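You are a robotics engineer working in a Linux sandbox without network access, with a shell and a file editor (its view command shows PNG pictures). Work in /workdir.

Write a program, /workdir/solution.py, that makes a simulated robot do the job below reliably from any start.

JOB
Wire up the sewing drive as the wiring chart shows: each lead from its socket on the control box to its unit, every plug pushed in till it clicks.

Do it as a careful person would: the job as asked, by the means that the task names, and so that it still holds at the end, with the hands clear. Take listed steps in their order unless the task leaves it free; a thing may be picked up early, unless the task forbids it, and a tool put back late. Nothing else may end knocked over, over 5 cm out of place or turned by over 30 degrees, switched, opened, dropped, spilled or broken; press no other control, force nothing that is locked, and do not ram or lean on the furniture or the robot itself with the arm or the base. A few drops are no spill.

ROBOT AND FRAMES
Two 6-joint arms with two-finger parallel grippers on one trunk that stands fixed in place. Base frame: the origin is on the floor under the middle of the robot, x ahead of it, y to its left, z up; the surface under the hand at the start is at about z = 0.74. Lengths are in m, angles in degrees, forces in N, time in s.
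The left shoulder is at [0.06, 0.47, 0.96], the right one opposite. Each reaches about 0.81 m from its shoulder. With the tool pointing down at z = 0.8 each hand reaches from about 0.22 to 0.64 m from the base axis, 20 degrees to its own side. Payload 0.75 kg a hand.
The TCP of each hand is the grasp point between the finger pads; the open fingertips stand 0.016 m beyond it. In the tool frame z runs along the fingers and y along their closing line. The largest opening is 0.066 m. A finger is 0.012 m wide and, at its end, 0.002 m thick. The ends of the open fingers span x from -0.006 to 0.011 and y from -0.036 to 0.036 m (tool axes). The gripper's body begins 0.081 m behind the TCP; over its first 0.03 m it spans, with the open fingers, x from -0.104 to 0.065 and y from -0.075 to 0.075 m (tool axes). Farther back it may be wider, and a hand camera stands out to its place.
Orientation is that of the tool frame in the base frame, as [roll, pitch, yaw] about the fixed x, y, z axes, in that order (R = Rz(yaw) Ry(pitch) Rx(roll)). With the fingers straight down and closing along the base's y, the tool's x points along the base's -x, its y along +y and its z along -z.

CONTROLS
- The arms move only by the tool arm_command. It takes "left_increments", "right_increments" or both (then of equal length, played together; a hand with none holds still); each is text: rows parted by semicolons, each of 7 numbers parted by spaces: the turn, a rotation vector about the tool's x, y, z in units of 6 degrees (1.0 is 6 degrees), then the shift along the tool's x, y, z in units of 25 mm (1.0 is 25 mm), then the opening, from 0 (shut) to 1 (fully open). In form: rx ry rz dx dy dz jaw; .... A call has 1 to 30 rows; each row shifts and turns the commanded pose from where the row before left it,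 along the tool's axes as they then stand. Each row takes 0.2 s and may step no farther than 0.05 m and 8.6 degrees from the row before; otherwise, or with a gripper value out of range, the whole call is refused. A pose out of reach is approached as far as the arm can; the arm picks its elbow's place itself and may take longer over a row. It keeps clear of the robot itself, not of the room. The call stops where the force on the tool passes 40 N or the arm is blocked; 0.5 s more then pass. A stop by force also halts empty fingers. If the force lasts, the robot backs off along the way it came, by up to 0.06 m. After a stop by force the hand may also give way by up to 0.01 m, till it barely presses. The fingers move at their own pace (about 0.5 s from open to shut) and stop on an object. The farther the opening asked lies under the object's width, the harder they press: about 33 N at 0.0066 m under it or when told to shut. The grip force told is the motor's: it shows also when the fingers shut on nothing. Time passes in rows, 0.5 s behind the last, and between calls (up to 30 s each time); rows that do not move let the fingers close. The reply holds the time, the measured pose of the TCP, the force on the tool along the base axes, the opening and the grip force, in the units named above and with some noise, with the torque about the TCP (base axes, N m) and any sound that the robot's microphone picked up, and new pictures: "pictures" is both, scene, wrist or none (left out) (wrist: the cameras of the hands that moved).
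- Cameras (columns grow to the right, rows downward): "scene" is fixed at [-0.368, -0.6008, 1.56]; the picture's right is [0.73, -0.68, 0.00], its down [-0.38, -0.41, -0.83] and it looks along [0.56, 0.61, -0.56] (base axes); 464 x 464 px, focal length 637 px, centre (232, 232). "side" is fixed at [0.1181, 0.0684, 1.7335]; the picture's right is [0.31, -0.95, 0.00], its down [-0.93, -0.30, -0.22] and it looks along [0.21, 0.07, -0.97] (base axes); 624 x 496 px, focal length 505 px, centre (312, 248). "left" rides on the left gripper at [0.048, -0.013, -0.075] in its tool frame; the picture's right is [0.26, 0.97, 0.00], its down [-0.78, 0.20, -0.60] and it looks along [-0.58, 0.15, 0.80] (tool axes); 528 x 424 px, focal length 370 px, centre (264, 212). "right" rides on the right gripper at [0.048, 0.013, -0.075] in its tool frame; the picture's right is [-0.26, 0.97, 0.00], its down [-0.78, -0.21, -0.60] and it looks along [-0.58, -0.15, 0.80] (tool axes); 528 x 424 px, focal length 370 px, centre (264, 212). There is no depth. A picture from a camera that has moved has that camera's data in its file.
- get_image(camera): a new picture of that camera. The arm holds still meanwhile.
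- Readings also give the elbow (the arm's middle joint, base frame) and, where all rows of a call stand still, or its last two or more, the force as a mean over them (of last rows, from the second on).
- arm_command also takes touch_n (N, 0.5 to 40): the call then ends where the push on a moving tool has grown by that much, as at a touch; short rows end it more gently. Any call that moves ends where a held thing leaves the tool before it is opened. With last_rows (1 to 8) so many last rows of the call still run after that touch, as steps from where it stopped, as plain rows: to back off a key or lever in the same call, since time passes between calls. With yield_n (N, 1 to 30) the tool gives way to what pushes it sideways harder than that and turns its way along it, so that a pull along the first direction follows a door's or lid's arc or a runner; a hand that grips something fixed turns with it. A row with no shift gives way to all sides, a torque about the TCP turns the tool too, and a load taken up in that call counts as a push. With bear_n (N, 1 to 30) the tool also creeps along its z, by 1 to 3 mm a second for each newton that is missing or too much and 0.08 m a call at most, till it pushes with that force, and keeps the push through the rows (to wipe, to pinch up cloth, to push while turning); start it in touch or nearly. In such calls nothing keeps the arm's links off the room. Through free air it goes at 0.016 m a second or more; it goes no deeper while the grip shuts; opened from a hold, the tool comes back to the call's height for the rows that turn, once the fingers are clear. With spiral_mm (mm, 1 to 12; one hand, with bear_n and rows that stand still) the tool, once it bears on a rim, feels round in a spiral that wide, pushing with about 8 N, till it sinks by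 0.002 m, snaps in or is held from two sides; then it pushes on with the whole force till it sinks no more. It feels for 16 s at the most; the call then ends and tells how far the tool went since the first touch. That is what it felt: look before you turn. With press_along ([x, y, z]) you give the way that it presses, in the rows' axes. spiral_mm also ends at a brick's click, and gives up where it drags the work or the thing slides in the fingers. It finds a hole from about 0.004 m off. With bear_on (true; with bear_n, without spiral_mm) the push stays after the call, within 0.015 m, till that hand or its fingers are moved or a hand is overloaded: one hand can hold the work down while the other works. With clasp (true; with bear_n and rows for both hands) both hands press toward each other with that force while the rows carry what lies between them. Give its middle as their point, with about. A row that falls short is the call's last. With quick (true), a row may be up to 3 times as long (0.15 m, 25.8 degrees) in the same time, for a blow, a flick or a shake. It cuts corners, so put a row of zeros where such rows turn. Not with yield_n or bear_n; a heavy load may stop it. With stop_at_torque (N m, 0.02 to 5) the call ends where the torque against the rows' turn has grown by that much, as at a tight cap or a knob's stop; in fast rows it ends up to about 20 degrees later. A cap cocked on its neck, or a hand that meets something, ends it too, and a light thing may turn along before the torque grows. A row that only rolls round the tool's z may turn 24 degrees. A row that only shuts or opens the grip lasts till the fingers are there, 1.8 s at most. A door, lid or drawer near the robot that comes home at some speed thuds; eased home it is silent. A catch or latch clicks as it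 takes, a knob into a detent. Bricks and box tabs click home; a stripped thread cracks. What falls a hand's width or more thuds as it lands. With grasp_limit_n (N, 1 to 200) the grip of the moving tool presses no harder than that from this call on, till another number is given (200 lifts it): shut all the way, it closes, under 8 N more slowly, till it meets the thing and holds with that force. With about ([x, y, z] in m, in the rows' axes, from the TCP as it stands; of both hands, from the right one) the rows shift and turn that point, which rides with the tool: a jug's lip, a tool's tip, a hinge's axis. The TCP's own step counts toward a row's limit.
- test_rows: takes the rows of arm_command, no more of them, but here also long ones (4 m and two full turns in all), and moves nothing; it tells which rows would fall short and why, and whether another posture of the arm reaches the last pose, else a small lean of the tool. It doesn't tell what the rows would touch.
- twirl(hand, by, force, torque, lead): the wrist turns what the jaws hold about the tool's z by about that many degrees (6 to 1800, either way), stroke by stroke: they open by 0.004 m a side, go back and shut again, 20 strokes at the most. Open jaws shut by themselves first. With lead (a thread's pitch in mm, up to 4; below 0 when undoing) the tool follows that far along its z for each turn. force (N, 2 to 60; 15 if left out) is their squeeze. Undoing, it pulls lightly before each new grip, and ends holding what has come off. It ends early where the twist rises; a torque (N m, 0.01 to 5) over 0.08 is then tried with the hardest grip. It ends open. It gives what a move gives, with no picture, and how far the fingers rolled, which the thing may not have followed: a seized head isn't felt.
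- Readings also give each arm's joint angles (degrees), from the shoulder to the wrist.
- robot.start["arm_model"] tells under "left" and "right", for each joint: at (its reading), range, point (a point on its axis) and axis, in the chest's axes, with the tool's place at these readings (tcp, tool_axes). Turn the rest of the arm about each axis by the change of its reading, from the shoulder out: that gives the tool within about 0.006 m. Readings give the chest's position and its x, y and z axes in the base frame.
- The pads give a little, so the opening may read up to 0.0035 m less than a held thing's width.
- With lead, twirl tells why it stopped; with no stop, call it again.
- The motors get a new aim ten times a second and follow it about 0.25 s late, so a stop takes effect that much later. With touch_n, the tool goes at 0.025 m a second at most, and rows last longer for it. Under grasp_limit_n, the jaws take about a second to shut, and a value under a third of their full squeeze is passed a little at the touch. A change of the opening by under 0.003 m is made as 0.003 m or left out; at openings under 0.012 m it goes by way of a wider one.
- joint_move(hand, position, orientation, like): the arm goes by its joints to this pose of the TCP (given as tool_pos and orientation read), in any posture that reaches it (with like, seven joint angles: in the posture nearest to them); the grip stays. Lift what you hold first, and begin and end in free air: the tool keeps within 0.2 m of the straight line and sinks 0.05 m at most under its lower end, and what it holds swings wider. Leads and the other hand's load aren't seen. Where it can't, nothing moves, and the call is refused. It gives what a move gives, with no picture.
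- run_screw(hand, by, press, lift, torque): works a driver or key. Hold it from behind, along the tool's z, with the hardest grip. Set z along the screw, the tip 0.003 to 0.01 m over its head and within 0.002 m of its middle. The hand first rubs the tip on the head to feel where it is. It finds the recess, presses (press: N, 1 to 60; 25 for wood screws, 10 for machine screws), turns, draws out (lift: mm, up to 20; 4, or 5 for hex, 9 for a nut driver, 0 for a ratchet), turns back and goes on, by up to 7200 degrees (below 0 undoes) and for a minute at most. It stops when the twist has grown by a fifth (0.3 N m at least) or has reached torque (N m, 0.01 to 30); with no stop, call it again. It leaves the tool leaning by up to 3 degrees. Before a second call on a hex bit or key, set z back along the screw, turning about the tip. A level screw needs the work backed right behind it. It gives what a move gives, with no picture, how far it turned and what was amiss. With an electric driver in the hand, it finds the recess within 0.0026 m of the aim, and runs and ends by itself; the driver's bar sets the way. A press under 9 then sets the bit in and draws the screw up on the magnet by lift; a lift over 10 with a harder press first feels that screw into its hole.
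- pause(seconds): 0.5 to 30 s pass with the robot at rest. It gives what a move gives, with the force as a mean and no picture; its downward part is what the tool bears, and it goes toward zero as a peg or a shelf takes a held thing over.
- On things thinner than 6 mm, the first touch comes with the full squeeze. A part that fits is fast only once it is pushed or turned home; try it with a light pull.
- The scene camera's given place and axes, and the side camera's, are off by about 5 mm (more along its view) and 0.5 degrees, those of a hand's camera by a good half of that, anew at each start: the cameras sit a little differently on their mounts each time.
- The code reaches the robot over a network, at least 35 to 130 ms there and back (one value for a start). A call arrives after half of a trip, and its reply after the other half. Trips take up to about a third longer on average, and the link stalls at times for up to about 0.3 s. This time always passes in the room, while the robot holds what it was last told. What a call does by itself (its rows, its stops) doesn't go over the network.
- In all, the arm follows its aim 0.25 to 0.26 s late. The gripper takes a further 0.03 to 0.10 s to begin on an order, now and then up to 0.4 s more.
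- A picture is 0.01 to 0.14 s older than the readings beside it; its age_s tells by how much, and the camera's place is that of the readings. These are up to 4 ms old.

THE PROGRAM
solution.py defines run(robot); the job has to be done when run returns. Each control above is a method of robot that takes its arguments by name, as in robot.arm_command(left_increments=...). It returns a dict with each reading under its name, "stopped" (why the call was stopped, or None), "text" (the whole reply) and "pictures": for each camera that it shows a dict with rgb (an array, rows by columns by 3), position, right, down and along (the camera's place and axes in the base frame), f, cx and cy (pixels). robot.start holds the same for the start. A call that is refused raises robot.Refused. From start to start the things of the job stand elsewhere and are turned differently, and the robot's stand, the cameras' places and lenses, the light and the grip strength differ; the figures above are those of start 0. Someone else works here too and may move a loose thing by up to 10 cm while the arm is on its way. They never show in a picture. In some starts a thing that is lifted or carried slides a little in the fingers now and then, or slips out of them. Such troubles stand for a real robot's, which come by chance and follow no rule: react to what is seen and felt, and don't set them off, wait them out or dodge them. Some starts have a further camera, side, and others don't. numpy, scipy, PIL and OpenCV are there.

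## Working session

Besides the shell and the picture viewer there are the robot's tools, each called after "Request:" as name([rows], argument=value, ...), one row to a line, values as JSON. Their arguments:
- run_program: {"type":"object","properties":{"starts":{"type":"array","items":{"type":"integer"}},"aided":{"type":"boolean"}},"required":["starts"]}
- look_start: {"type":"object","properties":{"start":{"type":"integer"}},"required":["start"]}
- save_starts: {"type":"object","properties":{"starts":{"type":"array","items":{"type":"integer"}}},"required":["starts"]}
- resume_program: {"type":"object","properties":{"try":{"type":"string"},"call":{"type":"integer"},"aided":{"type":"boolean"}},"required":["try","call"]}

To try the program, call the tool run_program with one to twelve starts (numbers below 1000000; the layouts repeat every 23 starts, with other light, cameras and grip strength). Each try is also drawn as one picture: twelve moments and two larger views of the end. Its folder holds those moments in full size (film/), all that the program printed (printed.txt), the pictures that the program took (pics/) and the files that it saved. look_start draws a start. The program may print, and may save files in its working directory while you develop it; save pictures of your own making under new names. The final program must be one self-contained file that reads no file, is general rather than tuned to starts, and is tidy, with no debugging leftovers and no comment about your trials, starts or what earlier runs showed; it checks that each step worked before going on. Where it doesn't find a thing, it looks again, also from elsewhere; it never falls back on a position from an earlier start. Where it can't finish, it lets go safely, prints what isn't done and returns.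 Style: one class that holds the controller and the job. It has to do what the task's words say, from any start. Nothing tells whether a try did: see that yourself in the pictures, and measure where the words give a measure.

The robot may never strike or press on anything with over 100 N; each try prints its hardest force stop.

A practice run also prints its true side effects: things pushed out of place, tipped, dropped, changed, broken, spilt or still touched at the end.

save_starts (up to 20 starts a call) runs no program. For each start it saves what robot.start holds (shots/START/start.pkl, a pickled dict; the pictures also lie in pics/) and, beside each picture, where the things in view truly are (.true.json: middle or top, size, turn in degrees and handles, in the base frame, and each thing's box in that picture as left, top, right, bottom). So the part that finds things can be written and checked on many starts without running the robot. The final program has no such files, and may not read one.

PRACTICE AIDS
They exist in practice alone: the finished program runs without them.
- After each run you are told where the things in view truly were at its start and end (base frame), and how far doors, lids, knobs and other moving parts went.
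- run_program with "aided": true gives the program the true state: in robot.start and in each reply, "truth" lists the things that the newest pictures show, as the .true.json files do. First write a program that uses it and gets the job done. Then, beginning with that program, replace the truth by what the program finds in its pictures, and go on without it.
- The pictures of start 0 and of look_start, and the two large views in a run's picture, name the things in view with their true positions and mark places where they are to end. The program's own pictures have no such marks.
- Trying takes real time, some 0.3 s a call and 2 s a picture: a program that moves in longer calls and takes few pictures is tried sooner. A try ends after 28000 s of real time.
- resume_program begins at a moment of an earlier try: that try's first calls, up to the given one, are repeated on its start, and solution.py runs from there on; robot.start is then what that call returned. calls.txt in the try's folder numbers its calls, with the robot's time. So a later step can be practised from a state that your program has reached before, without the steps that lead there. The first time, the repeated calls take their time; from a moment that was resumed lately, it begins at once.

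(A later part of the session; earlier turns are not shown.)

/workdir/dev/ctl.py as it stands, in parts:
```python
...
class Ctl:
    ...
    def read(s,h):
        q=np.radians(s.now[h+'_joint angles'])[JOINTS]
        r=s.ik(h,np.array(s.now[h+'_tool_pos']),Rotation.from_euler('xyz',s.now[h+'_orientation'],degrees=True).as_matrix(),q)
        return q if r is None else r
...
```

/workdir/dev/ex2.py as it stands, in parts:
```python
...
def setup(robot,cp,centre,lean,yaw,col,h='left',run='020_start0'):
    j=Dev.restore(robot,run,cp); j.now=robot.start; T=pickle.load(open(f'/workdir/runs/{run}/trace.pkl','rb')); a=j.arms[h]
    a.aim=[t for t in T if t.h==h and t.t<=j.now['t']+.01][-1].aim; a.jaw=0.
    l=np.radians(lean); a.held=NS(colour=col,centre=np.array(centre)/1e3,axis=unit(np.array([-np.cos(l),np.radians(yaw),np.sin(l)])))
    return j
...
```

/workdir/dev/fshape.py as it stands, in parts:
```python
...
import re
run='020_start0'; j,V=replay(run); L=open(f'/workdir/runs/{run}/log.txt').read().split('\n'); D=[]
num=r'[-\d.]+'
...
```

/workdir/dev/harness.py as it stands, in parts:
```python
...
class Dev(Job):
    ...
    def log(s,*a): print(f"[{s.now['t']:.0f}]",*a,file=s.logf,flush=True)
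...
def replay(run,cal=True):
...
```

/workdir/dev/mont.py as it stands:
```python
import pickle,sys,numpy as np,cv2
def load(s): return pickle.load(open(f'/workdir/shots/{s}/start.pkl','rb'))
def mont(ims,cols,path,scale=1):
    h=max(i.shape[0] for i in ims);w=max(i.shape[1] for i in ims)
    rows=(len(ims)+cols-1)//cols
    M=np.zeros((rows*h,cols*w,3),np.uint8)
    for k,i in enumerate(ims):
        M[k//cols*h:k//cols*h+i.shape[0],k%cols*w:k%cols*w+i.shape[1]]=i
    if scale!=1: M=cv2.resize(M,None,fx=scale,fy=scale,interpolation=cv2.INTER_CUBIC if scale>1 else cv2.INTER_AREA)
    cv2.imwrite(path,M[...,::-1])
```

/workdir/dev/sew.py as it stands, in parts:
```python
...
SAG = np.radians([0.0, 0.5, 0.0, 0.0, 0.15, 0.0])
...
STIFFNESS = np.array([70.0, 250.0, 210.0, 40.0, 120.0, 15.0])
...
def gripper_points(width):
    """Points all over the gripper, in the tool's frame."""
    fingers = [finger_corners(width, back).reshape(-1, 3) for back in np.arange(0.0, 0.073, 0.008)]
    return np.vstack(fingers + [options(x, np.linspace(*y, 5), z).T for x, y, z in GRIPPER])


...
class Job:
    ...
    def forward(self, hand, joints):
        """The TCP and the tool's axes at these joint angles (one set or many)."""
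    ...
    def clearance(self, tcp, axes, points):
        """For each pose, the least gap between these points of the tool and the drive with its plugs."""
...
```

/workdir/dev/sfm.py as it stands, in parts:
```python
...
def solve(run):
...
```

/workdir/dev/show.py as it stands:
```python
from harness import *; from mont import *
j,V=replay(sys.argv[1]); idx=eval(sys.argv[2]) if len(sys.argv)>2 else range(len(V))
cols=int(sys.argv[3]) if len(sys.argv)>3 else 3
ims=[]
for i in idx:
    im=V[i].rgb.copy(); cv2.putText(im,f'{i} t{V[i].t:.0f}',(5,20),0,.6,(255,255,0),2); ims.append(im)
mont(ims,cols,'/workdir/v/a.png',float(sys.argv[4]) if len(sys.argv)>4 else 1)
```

View /workdir/v/a.png

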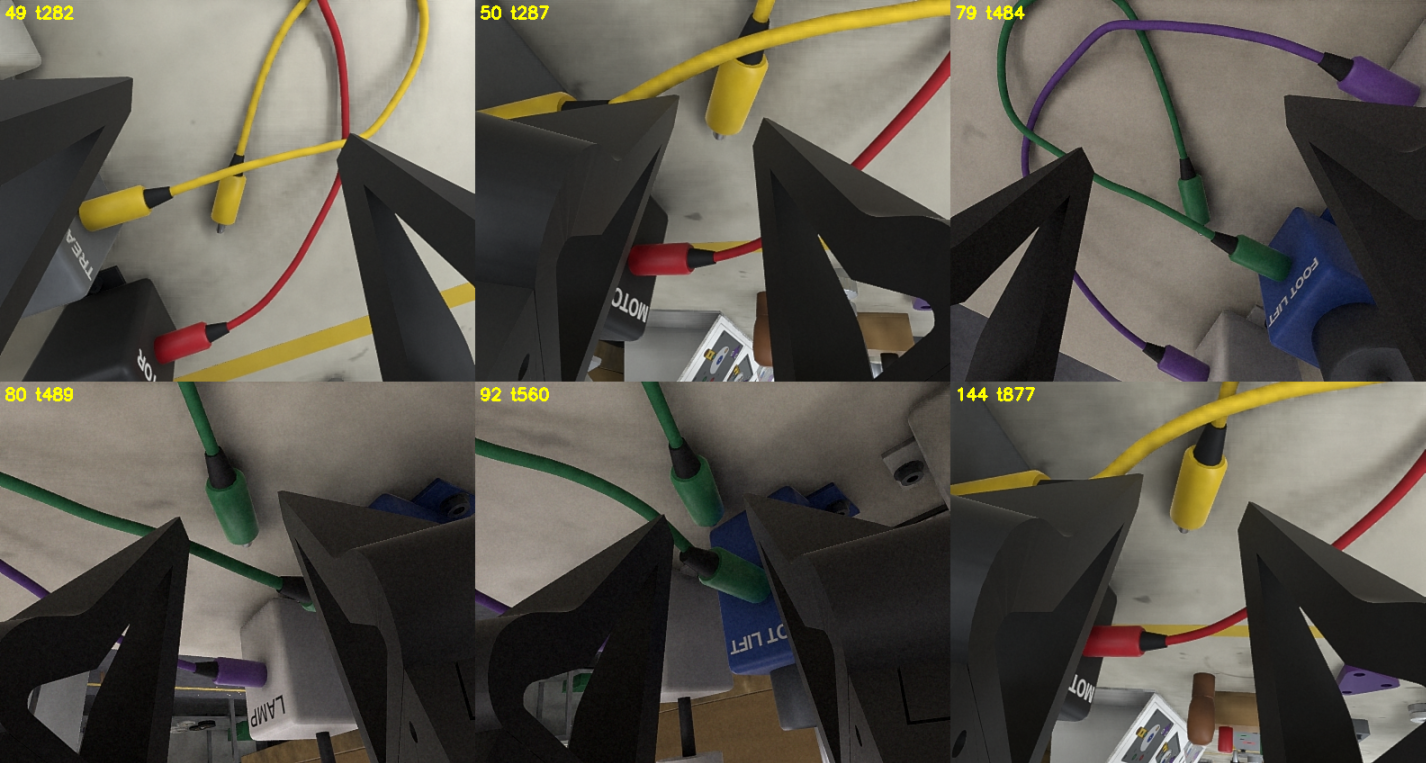

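```bash
cd /workdir/dev; cat > tr.py <<'E'
from harness import *
run,t0,t1=sys.argv[1],float(sys.argv[2]),float(sys.argv[3])
j,V=replay(run); T=pickle.load(open(f'/workdir/runs/{run}/trace.pkl','rb'))
for t in T:
    if t0<t.t<t1:
        p,a=j.forward(t.h,t.q+j.arms[t.h].error[:6]); pa,_=j.forward(t.h,t.aim+j.arms[t.h].error[:6])
        print('%.1f'%t.t,t.h[0],t.n,t.ok,p.round(3),'aim',pa.round(3),'q',np.degrees(t.q).round(0),'aq',np.degrees(t.aim).round(0),t.F,'gap %.3f'%j.clearance(p[None],a[None],gripper_points(.014))[0])
E
python3 tr.py 024_start4 436 446; python3 tr.py 024_start1 663 670;  python3 tr.py 024_start2 703 708; ls ../runs/024_start4/film
```

```text
437.8 r 7 True [ 0.389 -0.061  0.817] aim [ 0.389 -0.056  0.829] q [54. 40. 77. -9. 57. 45.] aq [ 54.  39.  77. -10.  57.  45.] [ 0.9 -0.6 -6.4] gap 0.081
440.0 r 5 True [ 0.384 -0.006  0.813] aim [0.344 0.023 0.812] q [ 58.  50.  58. -12.  68.  68.] aq [ 63.  51.  58. -11.  68.  69.] [  2.1 -17.9  -1.1] gap 0.090
442.1 r 6 False [ 0.386 -0.006  0.774] aim [0.299 0.045 0.768] q [ 58.  54.  59. -12.  63.  69.] aq [67. 54. 60. -8. 62. 70.] [ 2.1  1.1 -1.9] gap 0.067
443.6 r 1 True [ 0.388 -0.007  0.774] aim [ 0.386 -0.006  0.774] q [ 58.  54.  59. -12.  63.  69.] aq [ 58.  54.  59. -12.  63.  69.] [-1.  -2.1 -0.1] gap 0.066
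445.6 r 7 True [ 0.383 -0.02   0.839] aim [ 0.36  -0.005  0.847] q [ 58.  45.  63. -13.  68.  70.] aq [ 60.  44.  63. -12.  69.  71.] [16.6 11.1 -7.1] gap 0.109
663.8 l 3 True [0.455 0.058 0.782] aim [0.462 0.064 0.781] q [-42.  51.  64. -14.  60. -39.] aq [-41.  51.  64. -13.  60. -39.] [-9.6  5.9  1.2] gap 0.005
665.3 l 4 True [0.468 0.059 0.784] aim [0.475 0.064 0.783] q [-40.  54.  59. -16.  63. -36.] aq [-39.  54.  59. -16.  63. -35.] [-10.8   5.7   1.7] gap 0.000
666.1 l 1 True [0.471 0.059 0.784] aim [0.479 0.065 0.784] q [-40.  54.  58. -16.  63. -35.] aq [-39.  54.  59. -16.  63. -35.] [-10.3   6.2   0.9] gap 0.000
666.9 l 1 True [0.471 0.057 0.784] aim [0.483 0.065 0.784] q [-40.  54.  58. -17.  64. -35.] aq [-39.  54.  58. -16.  63. -35.] [-16.3   9.9   4.8] gap 0.000
667.8 l 1 True [0.471 0.058 0.784] aim [0.491 0.067 0.784] q [-40.  55.  57. -17.  65. -35.] aq [-38.  55.  56. -16.  63. -35.] [-20.7  13.6   8.6] gap 0.000
668.8 l 1 False [0.47  0.058 0.784] aim [0.502 0.069 0.785] q [-40.  55.  56. -17.  67. -35.] aq [-37.  56.  55. -16.  63. -35.] [ 0.  -0.4  3.8] gap 0.000
704.0 r 7 True [ 0.444 -0.195  0.806] aim [ 0.45  -0.187  0.832] q [ 49.  34.  98. -44.  49. 111.] aq [ 49.  31.  97. -44.  51. 110.] [  4.9   1.8 -20.2] gap 0.045
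706.6 r 15 False [ 0.441 -0.192  0.798] aim [ 0.297 -0.033  0.824] q [ 56.  40.  98. -66.  60. 124.] aq [ 85.  47.  97. -90.  74. 140.] [ 5.3  2.3 -6.7] gap 0.047
707.6 r 1 True [ 0.439 -0.193  0.797] aim [ 0.441 -0.192  0.798] q [ 56.  40.  98. -65.  60. 124.] aq [ 56.  40.  98. -66.  60. 124.] [ 1.8  2.9 -5.7] gap 0.049
00_0s.png
01_25s.png
02_52s.png
03_104s.png
04_133s.png
05_166s.png
06_208s.png
07_258s.png
08_321s.png
09_444s.png
10_552s.png
11_659s.png
```

```bash
cd /workdir/dev; python3 show.py 024_start4 "[65,66,67]" 3 1; python3 - <<'E'
import cv2,numpy as np
from mont import *
a=cv2.imread('/workdir/v/a.png')[...,::-1]; f=cv2.imread('/workdir/runs/024_start4/film/09_444s.png')[...,::-1]; print(f.shape)
from harness import *
j,V=replay('024_start2')
b=np.hstack([cv2.resize(f,(528,int(528*f.shape[0]/f.shape[1])))[:424],V[116].rgb,V[117].rgb])
mont([a,b],1,'/workdir/v/a.png',.9)
E
```

```text
(400, 640, 3)Traceback (most recent call last):
  File "<stdin>", line 6, in <module>
    return _nx.concatenate(arrs, 1, dtype=dtype, casting=casting)
           ~~~~~~~~~~~~~~~^^^^^^^^^^^^^^^^^^^^^^^^^^^^^^^^^^^^^^^
ValueError: all the input array dimensions except for the concatenation axis must match exactly, but along dimension 0, the array at index 0 has size 330 and the array at index 1 has size 424
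```

View /workdir/v/a.png

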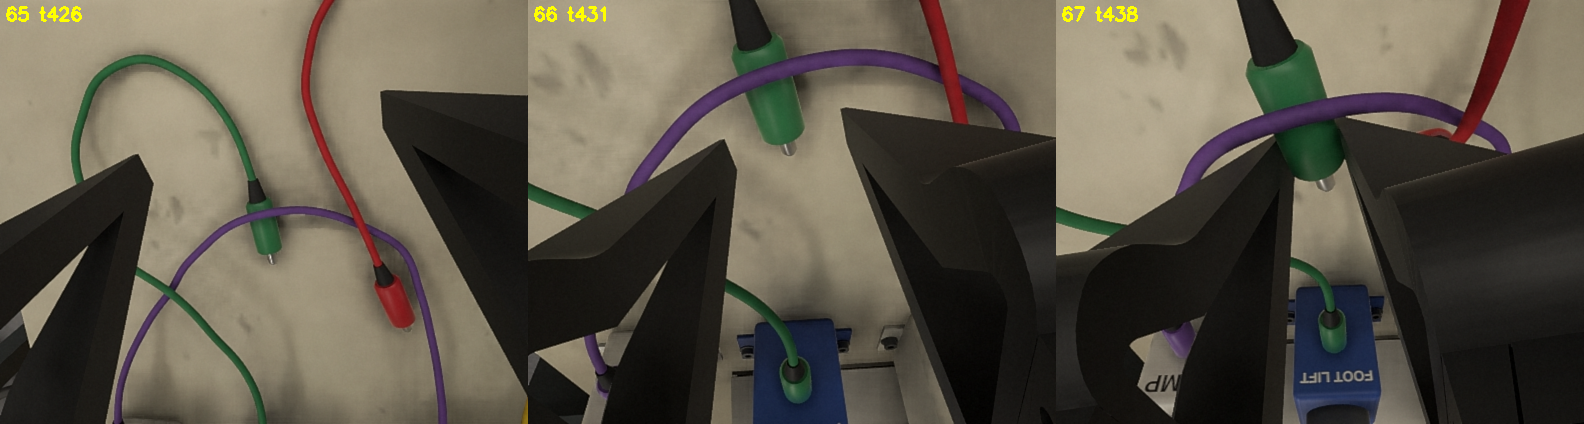

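```bash
cd /workdir/dev; cat > t.py <<'E'
from harness import *
for run in ('024_start1','024_start2','024_start3','024_start4'):
    j,V=replay(run); T=pickle.load(open(f'/workdir/runs/{run}/trace.pkl','rb')); L=open(f'/workdir/runs/{run}/log.txt').read().split('\n')
    play={l.split()[1]:np.radians([float(x) for x in l[l.rindex('[')+1:-1].split()]) for l in L[1:3]}
    out=[]
    for t in T:
        if t.t<75 or not t.ok: continue
        d=t.q-t.aim-SAG; ex=np.sign(d)*np.maximum(abs(d)-play[t.h]/2,0)
        P=j.forward(t.h,t.q+np.vstack([np.zeros(6),1e-4*np.eye(6)[:3]]))[0]; J=(P[1:]-P[0])/1e-4
        out.append((t.t,t.n,np.linalg.norm(np.linalg.solve(J,(ex*STIFFNESS)[:3])),P[0,2]))
    o=np.array(out); m=o[(o[:,1]>2)&(o[:,3]<.88)]
    print(run,np.percentile(m[:,2],[50,90,97]).round(1),[(int(a),int(c)) for a,b,c,z in m if c>5.5])
E
python3 t.py
```

```text
024_start1 [ 2.3 18.4 29.1] [(111, 7), (116, 5), (129, 8), (171, 11), (204, 10), (228, 6), (232, 6), (261, 13), (289, 6), (301, 10), (305, 12), (331, 24), (334, 23), (345, 23), (361, 26), (386, 14), (389, 19), (397, 24), (442, 61), (497, 13), (559, 6), (571, 10), (575, 6), (601, 6), (604, 29), (612, 15), (621, 13), (651, 6), (652, 20), (672, 8), (716, 6), (721, 29), (745, 66)]
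024_start2 [ 5.3 28.9 42.8] [(116, 8), (128, 5), (169, 11), (181, 9), (184, 7), (186, 7), (187, 8), (225, 15), (230, 6), (239, 8), (241, 18), (242, 12), (282, 19), (321, 5), (373, 22), (376, 10), (428, 5), (518, 10), (523, 7), (553, 5), (558, 10), (559, 14), (593, 12), (599, 15), (627, 13), (628, 11), (657, 6), (662, 17), (668, 21), (691, 11), (696, 19), (697, 22), (704, 13), (732, 13), (738, 32), (747, 17), (748, 24), (778, 61), (781, 59), (782, 34), (789, 53), (791, 47), (792, 8), (793, 13), (795, 16), (810, 29), (813, 41), (840, 8), (842, 30), (848, 35), (875, 6), (876, 23), (883, 40), (910, 17), (917, 18), (920, 12), (921, 28), (926, 41), (951, 41), (955, 10), (956, 6), (967, 15), (969, 13), (1001, 19)]
024_start3 [ 5.1 14.6 26.9] [(114, 45), (171, 8), (176, 13), (188, 8), (227, 5), (262, 7), (286, 6), (291, 7), (302, 12), (342, 10), (401, 7), (409, 7), (411, 11), (412, 8), (417, 27), (440, 19), (443, 10), (444, 7), (454, 20), (455, 9), (483, 13), (487, 11), (488, 7), (501, 11), (539, 29), (553, 12), (554, 12), (585, 26), (595, 7), (599, 13), (601, 8), (635, 12), (636, 16), (643, 11), (646, 19), (673, 13), (730, 25), (735, 6), (741, 11), (745, 14), (746, 9), (747, 7)]
024_start4 [ 3.2 11.6 16.5] [(121, 11), (129, 8), (131, 8), (150, 13), (181, 14), (189, 7), (193, 7), (195, 7), (276, 8), (301, 6), (319, 5), (362, 6), (367, 5), (377, 9), (430, 6), (440, 9), (475, 24), (476, 16), (483, 15), (486, 8), (507, 7), (545, 6), (596, 31), (604, 12), (610, 8), (612, 11), (613, 6), (614, 6)]
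```

```bash
cd /workdir/dev; cat > t.py <<'E'
from harness import *
for run,ts in (('024_start1',(330,347,440,446,743,748)),('024_start2',(776,796))):
    j,V=replay(run); T=pickle.load(open(f'/workdir/runs/{run}/trace.pkl','rb')); print(open(f'/workdir/runs/{run}/log.txt').read().split('\n')[1:3])
    for t in T:
        if any(a<t.t<b for a,b in zip(ts[::2],ts[1::2])): print('%.1f'%t.t,t.h[0],t.n,np.degrees(t.q).round(0),np.degrees(t.q-t.aim).round(2),t.F)
E
python3 t.py
```

```text
['[72] left [ 0.34  0.07 -0.18 -2.04 -1.28  5.37 -0.29 -0.03  0.18] [-2.0044  1.1906  1.0842] [0.63 1.51 0.66 0.2  0.44 1.02]', '[72] right [-0.94 -0.25 -0.    0.56  1.77  0.36 -0.13  0.2  -0.24] [-0.6138  3.003   1.8441] [0.65 1.55 1.12 0.44 0.31 0.51]']
331.5 r 19 [64. 60. 33. 12. 90. 32.] [-0.27  0.47 -1.55 -0.12  1.46  0.22] [ -8.2 -15.4  -0.5]
332.9 r 1 [64. 61. 32. 12. 90. 32.] [-0.26  0.71 -2.1  -0.12  1.75  0.3 ] [ -7.1 -15.8   0.2]
334.9 r 7 [ 70.  48.  67. -17.  43.  39.] [-0.23  1.85 -1.48  0.11  1.12 -0.22] [ 4.2 11.8 -3.6]
336.0 r 3 [ 70.  52.  64. -18.  42.  39.] [ 0.28 -0.12  0.1  -0.05  0.75 -0.55] [ -4.1 -11.5   2. ]
337.4 r 1 [ 69.  54.  61. -17.  43.  38.] [ 0.35 -0.   -0.17  0.09  0.79 -0.16] [ -4.1 -11.5   2.6]
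338.2 r 1 [ 69.  55.  60. -16.  43.  38.] [ 0.34  0.22 -0.38  0.24  0.81 -0.36] [ -5.8 -11.1   3.5]
339.0 r 1 [ 69.  56.  60. -16.  43.  38.] [ 0.28 -0.12 -0.02  0.27  0.61 -0.45] [-3.2 -9.   2.2]
339.8 r 1 [ 69.  57.  59. -17.  43.  38.] [ 0.27  0.05 -0.3   0.18  0.54 -0.34] [ -6.2 -13.2   5.1]
340.8 r 1 [ 69.  57.  58. -16.  43.  38.] [ 0.25  0.25 -0.82  0.3   1.08 -0.42] [ -5.4 -12.    2.6]
342.8 r 7 [ 70.  49.  63. -16.  47.  37.] [-0.31  1.59  0.12  0.02  0.17 -0.06] [ 1.8  3.5 -4. ]
345.3 r 9 [ 57.  46.  69. -19.  51.  67.] [ 0.49  1.92 -1.44  0.39  0.48 -0.42] [ 6.2  8.9 -3.5]
346.2 r 2 [ 56.  48.  69. -20.  49.  67.] [ 0.63  0.17 -0.46  0.32  0.84 -0.07] [-6.1 -8.9  1.1]
442.9 l 15 [-56.  61.  32.   5. 108.   0.] [ 0.16  1.35 -2.82  0.12  1.85 -0.34] [-9.7 13.6 -0.5]
444.3 l 1 [-56.  61.  32.   5. 108.   1.] [ 0.19  1.65 -3.3   0.04  1.9  -0.06] [-2.2  2.8  0.3]
745.0 l 15 [-47.  56.  35. -11.  91. -50.] [-0.1  -1.35  2.46  0.52 -1.83  0.23] [-11.8  11.6  -1.4]
746.2 l 2 [-41.  53.  39. -18.  93. -54.] [-0.12  0.2   1.53  0.52 -2.    0.87] [ 13.3 -11.4  -0.4]
747.6 l 3 [-38.  46.  52.  -9.  98. -42.] [-0.3   0.16  1.04 -0.09 -1.81 -0.46] [10.8 -9.6 -0.3]
['[72] left [ 0.18  0.18 -0.34  0.74  0.73  2.93  0.1  -0.42  0.21] [-3.0648  1.1705 -0.746 ] [0.36 1.46 0.5  0.68 0.68 0.31]', '[72] right [-1.54 -0.41  0.08  5.37 -1.02  0.55 -0.02  0.31 -0.05] [ 2.5775  1.7637 -6.0111] [0.5  1.39 1.15 0.26 0.21 0.83]']
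778.4 l 18 [-56.  57.  39. -19.  84. -95.] [-0.44  1.49 -2.79 -0.44  1.64 -0.53] [-9.5 11.9 -0.6]
779.7 l 1 [-56.  57.  38. -19.  85. -95.] [-0.44  2.23 -4.06 -0.64  2.35 -0.58] [-8.6 11.1  0.2]
781.8 l 7 [ -65.   52.   58.   18.   70. -112.] [ 0.04  2.7  -2.47 -1.59  1.02  1.09] [  6.4 -12.1  -3.9]
782.9 l 3 [ -65.   53.   59.   19.   68. -114.] [-0.63  0.89 -2.2  -1.5   1.14  1.13] [-1.3  1.7  1.9]
784.0 l 2 [ -64.   54.   60.   19.   67. -114.] [-0.69  0.78 -2.04 -1.3   0.95  0.33] [ 0.4 -1.1  2.5]
784.8 l 1 [ -64.   55.   59.   19.   67. -114.] [-0.68  0.8  -1.41 -1.35  0.94  0.35] [-5.3 10.   1.8]
785.6 l 1 [ -64.   56.   58.   19.   67. -114.] [-0.68  0.91 -1.46 -1.32  0.85  0.43] [-5.   9.2  3.5]
786.3 l 1 [ -64.   57.   58.   19.   67. -114.] [-0.71  1.04 -1.79 -1.3   1.04  0.4 ] [-5.8 10.1  1.5]
787.3 l 1 [ -64.   57.   58.   19.   67. -114.] [-0.68  0.97 -1.64 -1.05  0.93  0.42] [-3.9  7.2  1.7]
789.3 l 7 [ -65.   52.   55.   18.   75. -112.] [-0.04  2.93 -1.85 -1.09  0.95  0.17] [ 1.5 -1.3 -4.3]
791.5 l 7 [-54.  44.  71.  11.  46. -65.] [-0.59  2.69 -1.99 -1.52  0.96  0.6 ] [ 6.1 -8.9 -4.3]
792.7 l 3 [-54.  47.  71.  13.  45. -66.] [-1.02  0.72 -0.79 -1.23  0.8   0.33] [-6.   7.3  1.7]
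793.9 l 3 [-52.  49.  67.  10.  47. -63.] [-0.89  0.96 -1.06 -1.52  0.72  0.63] [-5.9  8.1  1.1]
795.4 l 4 [-51.  51.  62.  10.  50. -60.] [-0.88  1.   -1.22 -1.38  0.81  0.06] [-7.4  7.1  1. ]
```

```bash
cd /workdir/dev; grep -h " push " ../runs/024_start*/log.txt | awk '{print $(NF-2),$(NF-1),$NF}' | awk -F'[ ,]' '{printf "%s/%s/%s ",$1,$4,$7}'; echo; grep -h " push " ../runs/024_start[34]/log.txt | sed 's/.*| //' | awk '{print $1,$2,$3,$4,$5}' | head -12;  grep -h " hole " ../runs/024_start*/log.txt | cut -d' ' -f4- | tr '\n' ';'; echo; grep -h -E "laid|WORK" ../runs/024_start[13]/log.txt | grep -A1 laid | cut -c1-70 | grep -v "^--"
```

```text
6.0/10.7/10.4 7.9/9.8/9.4 4.6/8.5/9.1 5.1/8.5/9.4 6.4/7.6/7.6 7.2/9.7/9.7 6.5/9.9/9.8 6.1/9.3/9.6 4.9/8.8/9.0 5.3/9.4/9.1 5.8/9.0/9.1 3.9/8.8/8.6 4.4/9.3/9.5 5.3/9.4/9.4 6.4/8.4/8.3 4.9/8.9/9.5 6.1/9.1/8.9 5.8/9.6/9.5 9.0/9.6/9.5 5.2/10.4/10.1 8.1/10.2/10.1 5.4/9.8/9.3 9.0/9.1/8.9 6.4/9.6/9.6 5.2/9.5/8.8 6.8/9.4/9.5 8.9/10.1/9.7 8.0/10.1/9.9 6.0/10.5/10.3 5.6/10.9/10.6 5.6/9.9/9.3 4.9/9.4/9.4 
-11.0,0.3,-1.0 -7.4,-0.5,-0.0 -3.5,0.6,0.1 -1.7,-0.1,-0.5 -0.1,-0.3,0.4
-7.7,0.5,0.6 -4.9,-0.3,-0.6 -0.1,-0.1,-0.1 0.8,-0.3,0.1 1.9,-0.3,0.2
-8.1,-0.7,-0.6 -3.2,0.6,0.8 -1.8,-0.8,-0.1 1.0,0.4,-0.5 2.0,0.4,-0.4
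-6.9,0.3,1.2 -4.0,0.5,-0.2 -1.1,0.6,-0.3 0.8,0.2,-0.1 2.1,0.4,-0.3
-7.6,-1.3,-0.4 -3.7,0.8,-0.4 -0.7,0.6,0.8 1.0,0.6,-0.5 1.9,0.6,-0.5
-10.9,0.7,-0.0 -7.4,-0.5,0.3 -4.5,-0.3,-0.1 -1.2,1.2,-1.0 0.3,0.3,-0.6
-7.9,-0.0,0.0 -4.1,1.5,0.4 0.4,-0.7,0.1 0.6,0.3,-0.3 1.0,0.4,-0.2
-8.4,-1.2,-0.2 -3.2,0.3,0.1 -1.4,0.0,0.3 0.5,0.2,-0.0 2.8,-0.1,-0.1
-12.0,-0.7,0.0 -5.5,0.2,0.5 -4.7,-0.1,-0.2 -0.5,-0.2,0.2 -0.0,-0.3,0.1
-6.9,-0.9,-0.1 -3.3,1.2,0.4 -1.8,-0.1,-0.0 1.1,-0.6,0.2 2.5,-0.6,0.0
-7.1,1.2,0.2 -4.1,-0.0,0.9 -1.4,-1.3,-0.8 0.7,-0.5,0.2 0.9,-0.5,0.2
-7.5,-0.3,0.2 -4.5,0.5,0.3 -1.3,-0.0,-0.2 0.9,-0.4,0.2 2.1,-0.3,0.0
[-0.  -0.4  0.1] roll -0;[0.  0.6 0.3] roll 0;[-0.  -0.  -0.3] roll 0;UNSEEN roll 3;[ 0.   0.3 -0.2] roll 3;[ 0.   0.1 -0.4] roll -6;[-0.  -0.2  0. ] roll -0;[0.  0.3 0.3] roll -15;[ 0.   0.  -0.4] roll 0;UNSEEN roll 3;[-0.   0.2 -0.1] roll 0;[-0.   0.3 -0.3] roll -0;[ 0.  -0.2  0.6] roll -5;[ 0.  -0.2  0.2] roll -0;[ 0.  -0.2  0.5] roll -0;[-0.   0.1 -0.1] roll -9;UNSEEN roll 0;UNSEEN roll -0;UNSEEN roll 3;[-0.   0.1  1.1] roll 0;[ 0.  -0.1  1. ] roll -3;[ 0.  -0.4  1. ] roll 1;UNSEEN roll -0;[-0.  0.  1.] roll 0;UNSEEN roll -0;[ 0.  -0.1  0.4] roll -9;[-0.   0.1 -0.1] roll 0;[ 0.  -0.2  0.2] roll -3;[-0.   0.1 -0.1] roll 0;[ 0.  -0.1  0.4] roll 9;[-0.   0.1  0.2] roll 0;[-0.   0.1  0. ] roll 0;[ 0.  -0.1 -0.1] roll 13;
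[303]  laid at [0.345 0.03  0.748] -1
[326] WORK yellow [0.328 0.093 0.747] -> C [ 0.499 -0.027  0.782]
[573]  laid at [ 0.376 -0.001  0.748] 0
[596] WORK green [ 0.308 -0.176  0.747] -> A [0.5   0.057 0.782]
[619]  laid at [ 0.374 -0.002  0.747] -0
[643] WORK green [ 0.343 -0.046  0.747] -> A [0.5   0.057 0.782]
[674]  laid at [0.346 0.013 0.755] 0
[701] WORK green [0.362 0.009 0.747] -> A [0.5   0.057 0.782]
[414]  laid at [ 0.364 -0.007  0.751] -0
[438] WORK yellow [0.372 0.288 0.747] -> TREADLE [0.441 0.163 0.782]
[457]  laid at [0.36  0.157 0.748] 1
[480] WORK yellow [0.332 0.18  0.747] -> TREADLE [0.441 0.163 0.782]
[556]  laid at [ 0.315 -0.009  0.754] -0
[581] WORK yellow [0.305 0.044 0.747] -> C [ 0.443 -0.018  0.782]
[603]  laid at [ 0.3   -0.022  0.751] 0
[627] WORK yellow [ 0.275 -0.009  0.747] -> C [ 0.443 -0.018  0.782]
```

```bash
cd /workdir/dev; sed -n '/^\[551\] WORK/,/^\[643\] WORK/p' ../runs/024_start1/log.txt | cut -c1-190 | grep -v checkp; python3 show.py 024_start1 "[88,90,93,94,95,97,99,102,103]" 3 .85
```

```text
[551] WORK green [ 0.412 -0.203  0.747] -> A [0.5   0.057 0.782]
[565]  grip True right cost 0.39 lean 20 roll 0 along 11 w 21 depth 5.1 cross 0.00 pic 89 w 0.0137 moved [-0.  -0.2  0.7] z 7.9 tilt 3.0 miss [ 4.  -0.   2.7]
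[567]  held [19.4 -0.4 10.5] lean 20.8 yaw -4.4 m 0.96 world [ 0.4004 -0.1981  0.8066] -38.5 89.5 [([0.403, -0.193, 0.807], -38.0, 89)] pic 90
[573]  laid at [ 0.376 -0.001  0.748] 0
[581] RESULT True moved
[596] scan False pic 95 [('g', 307, -175, -75)]
[596] WORK green [ 0.308 -0.176  0.747] -> A [0.5   0.057 0.782]
[610]  grip True left cost 1.53 lean 30 roll 8 along -9 w 28 depth 2.5 cross 0.00 pic 96 w 0.0133 moved [ 0.3  0.9 -0.1] z 7.2 tilt -0.3 miss [ 1.2 -1.9  1.4]
[612]  held [ 0.8 -0.6 18.8] lean 29.2 yaw -0.0 m 0.86 world [ 0.3088 -0.1655  0.8067] -76.6 90.3 [([0.308, -0.161, 0.808], 104.0, 90)] pic 97
[619]  laid at [ 0.374 -0.002  0.747] -0
[628] RESULT True moved
[643] scan False pic 102 [('g', 342, -45, 4)]
[643] WORK green [ 0.343 -0.046  0.747] -> A [0.5   0.057 0.782]
```

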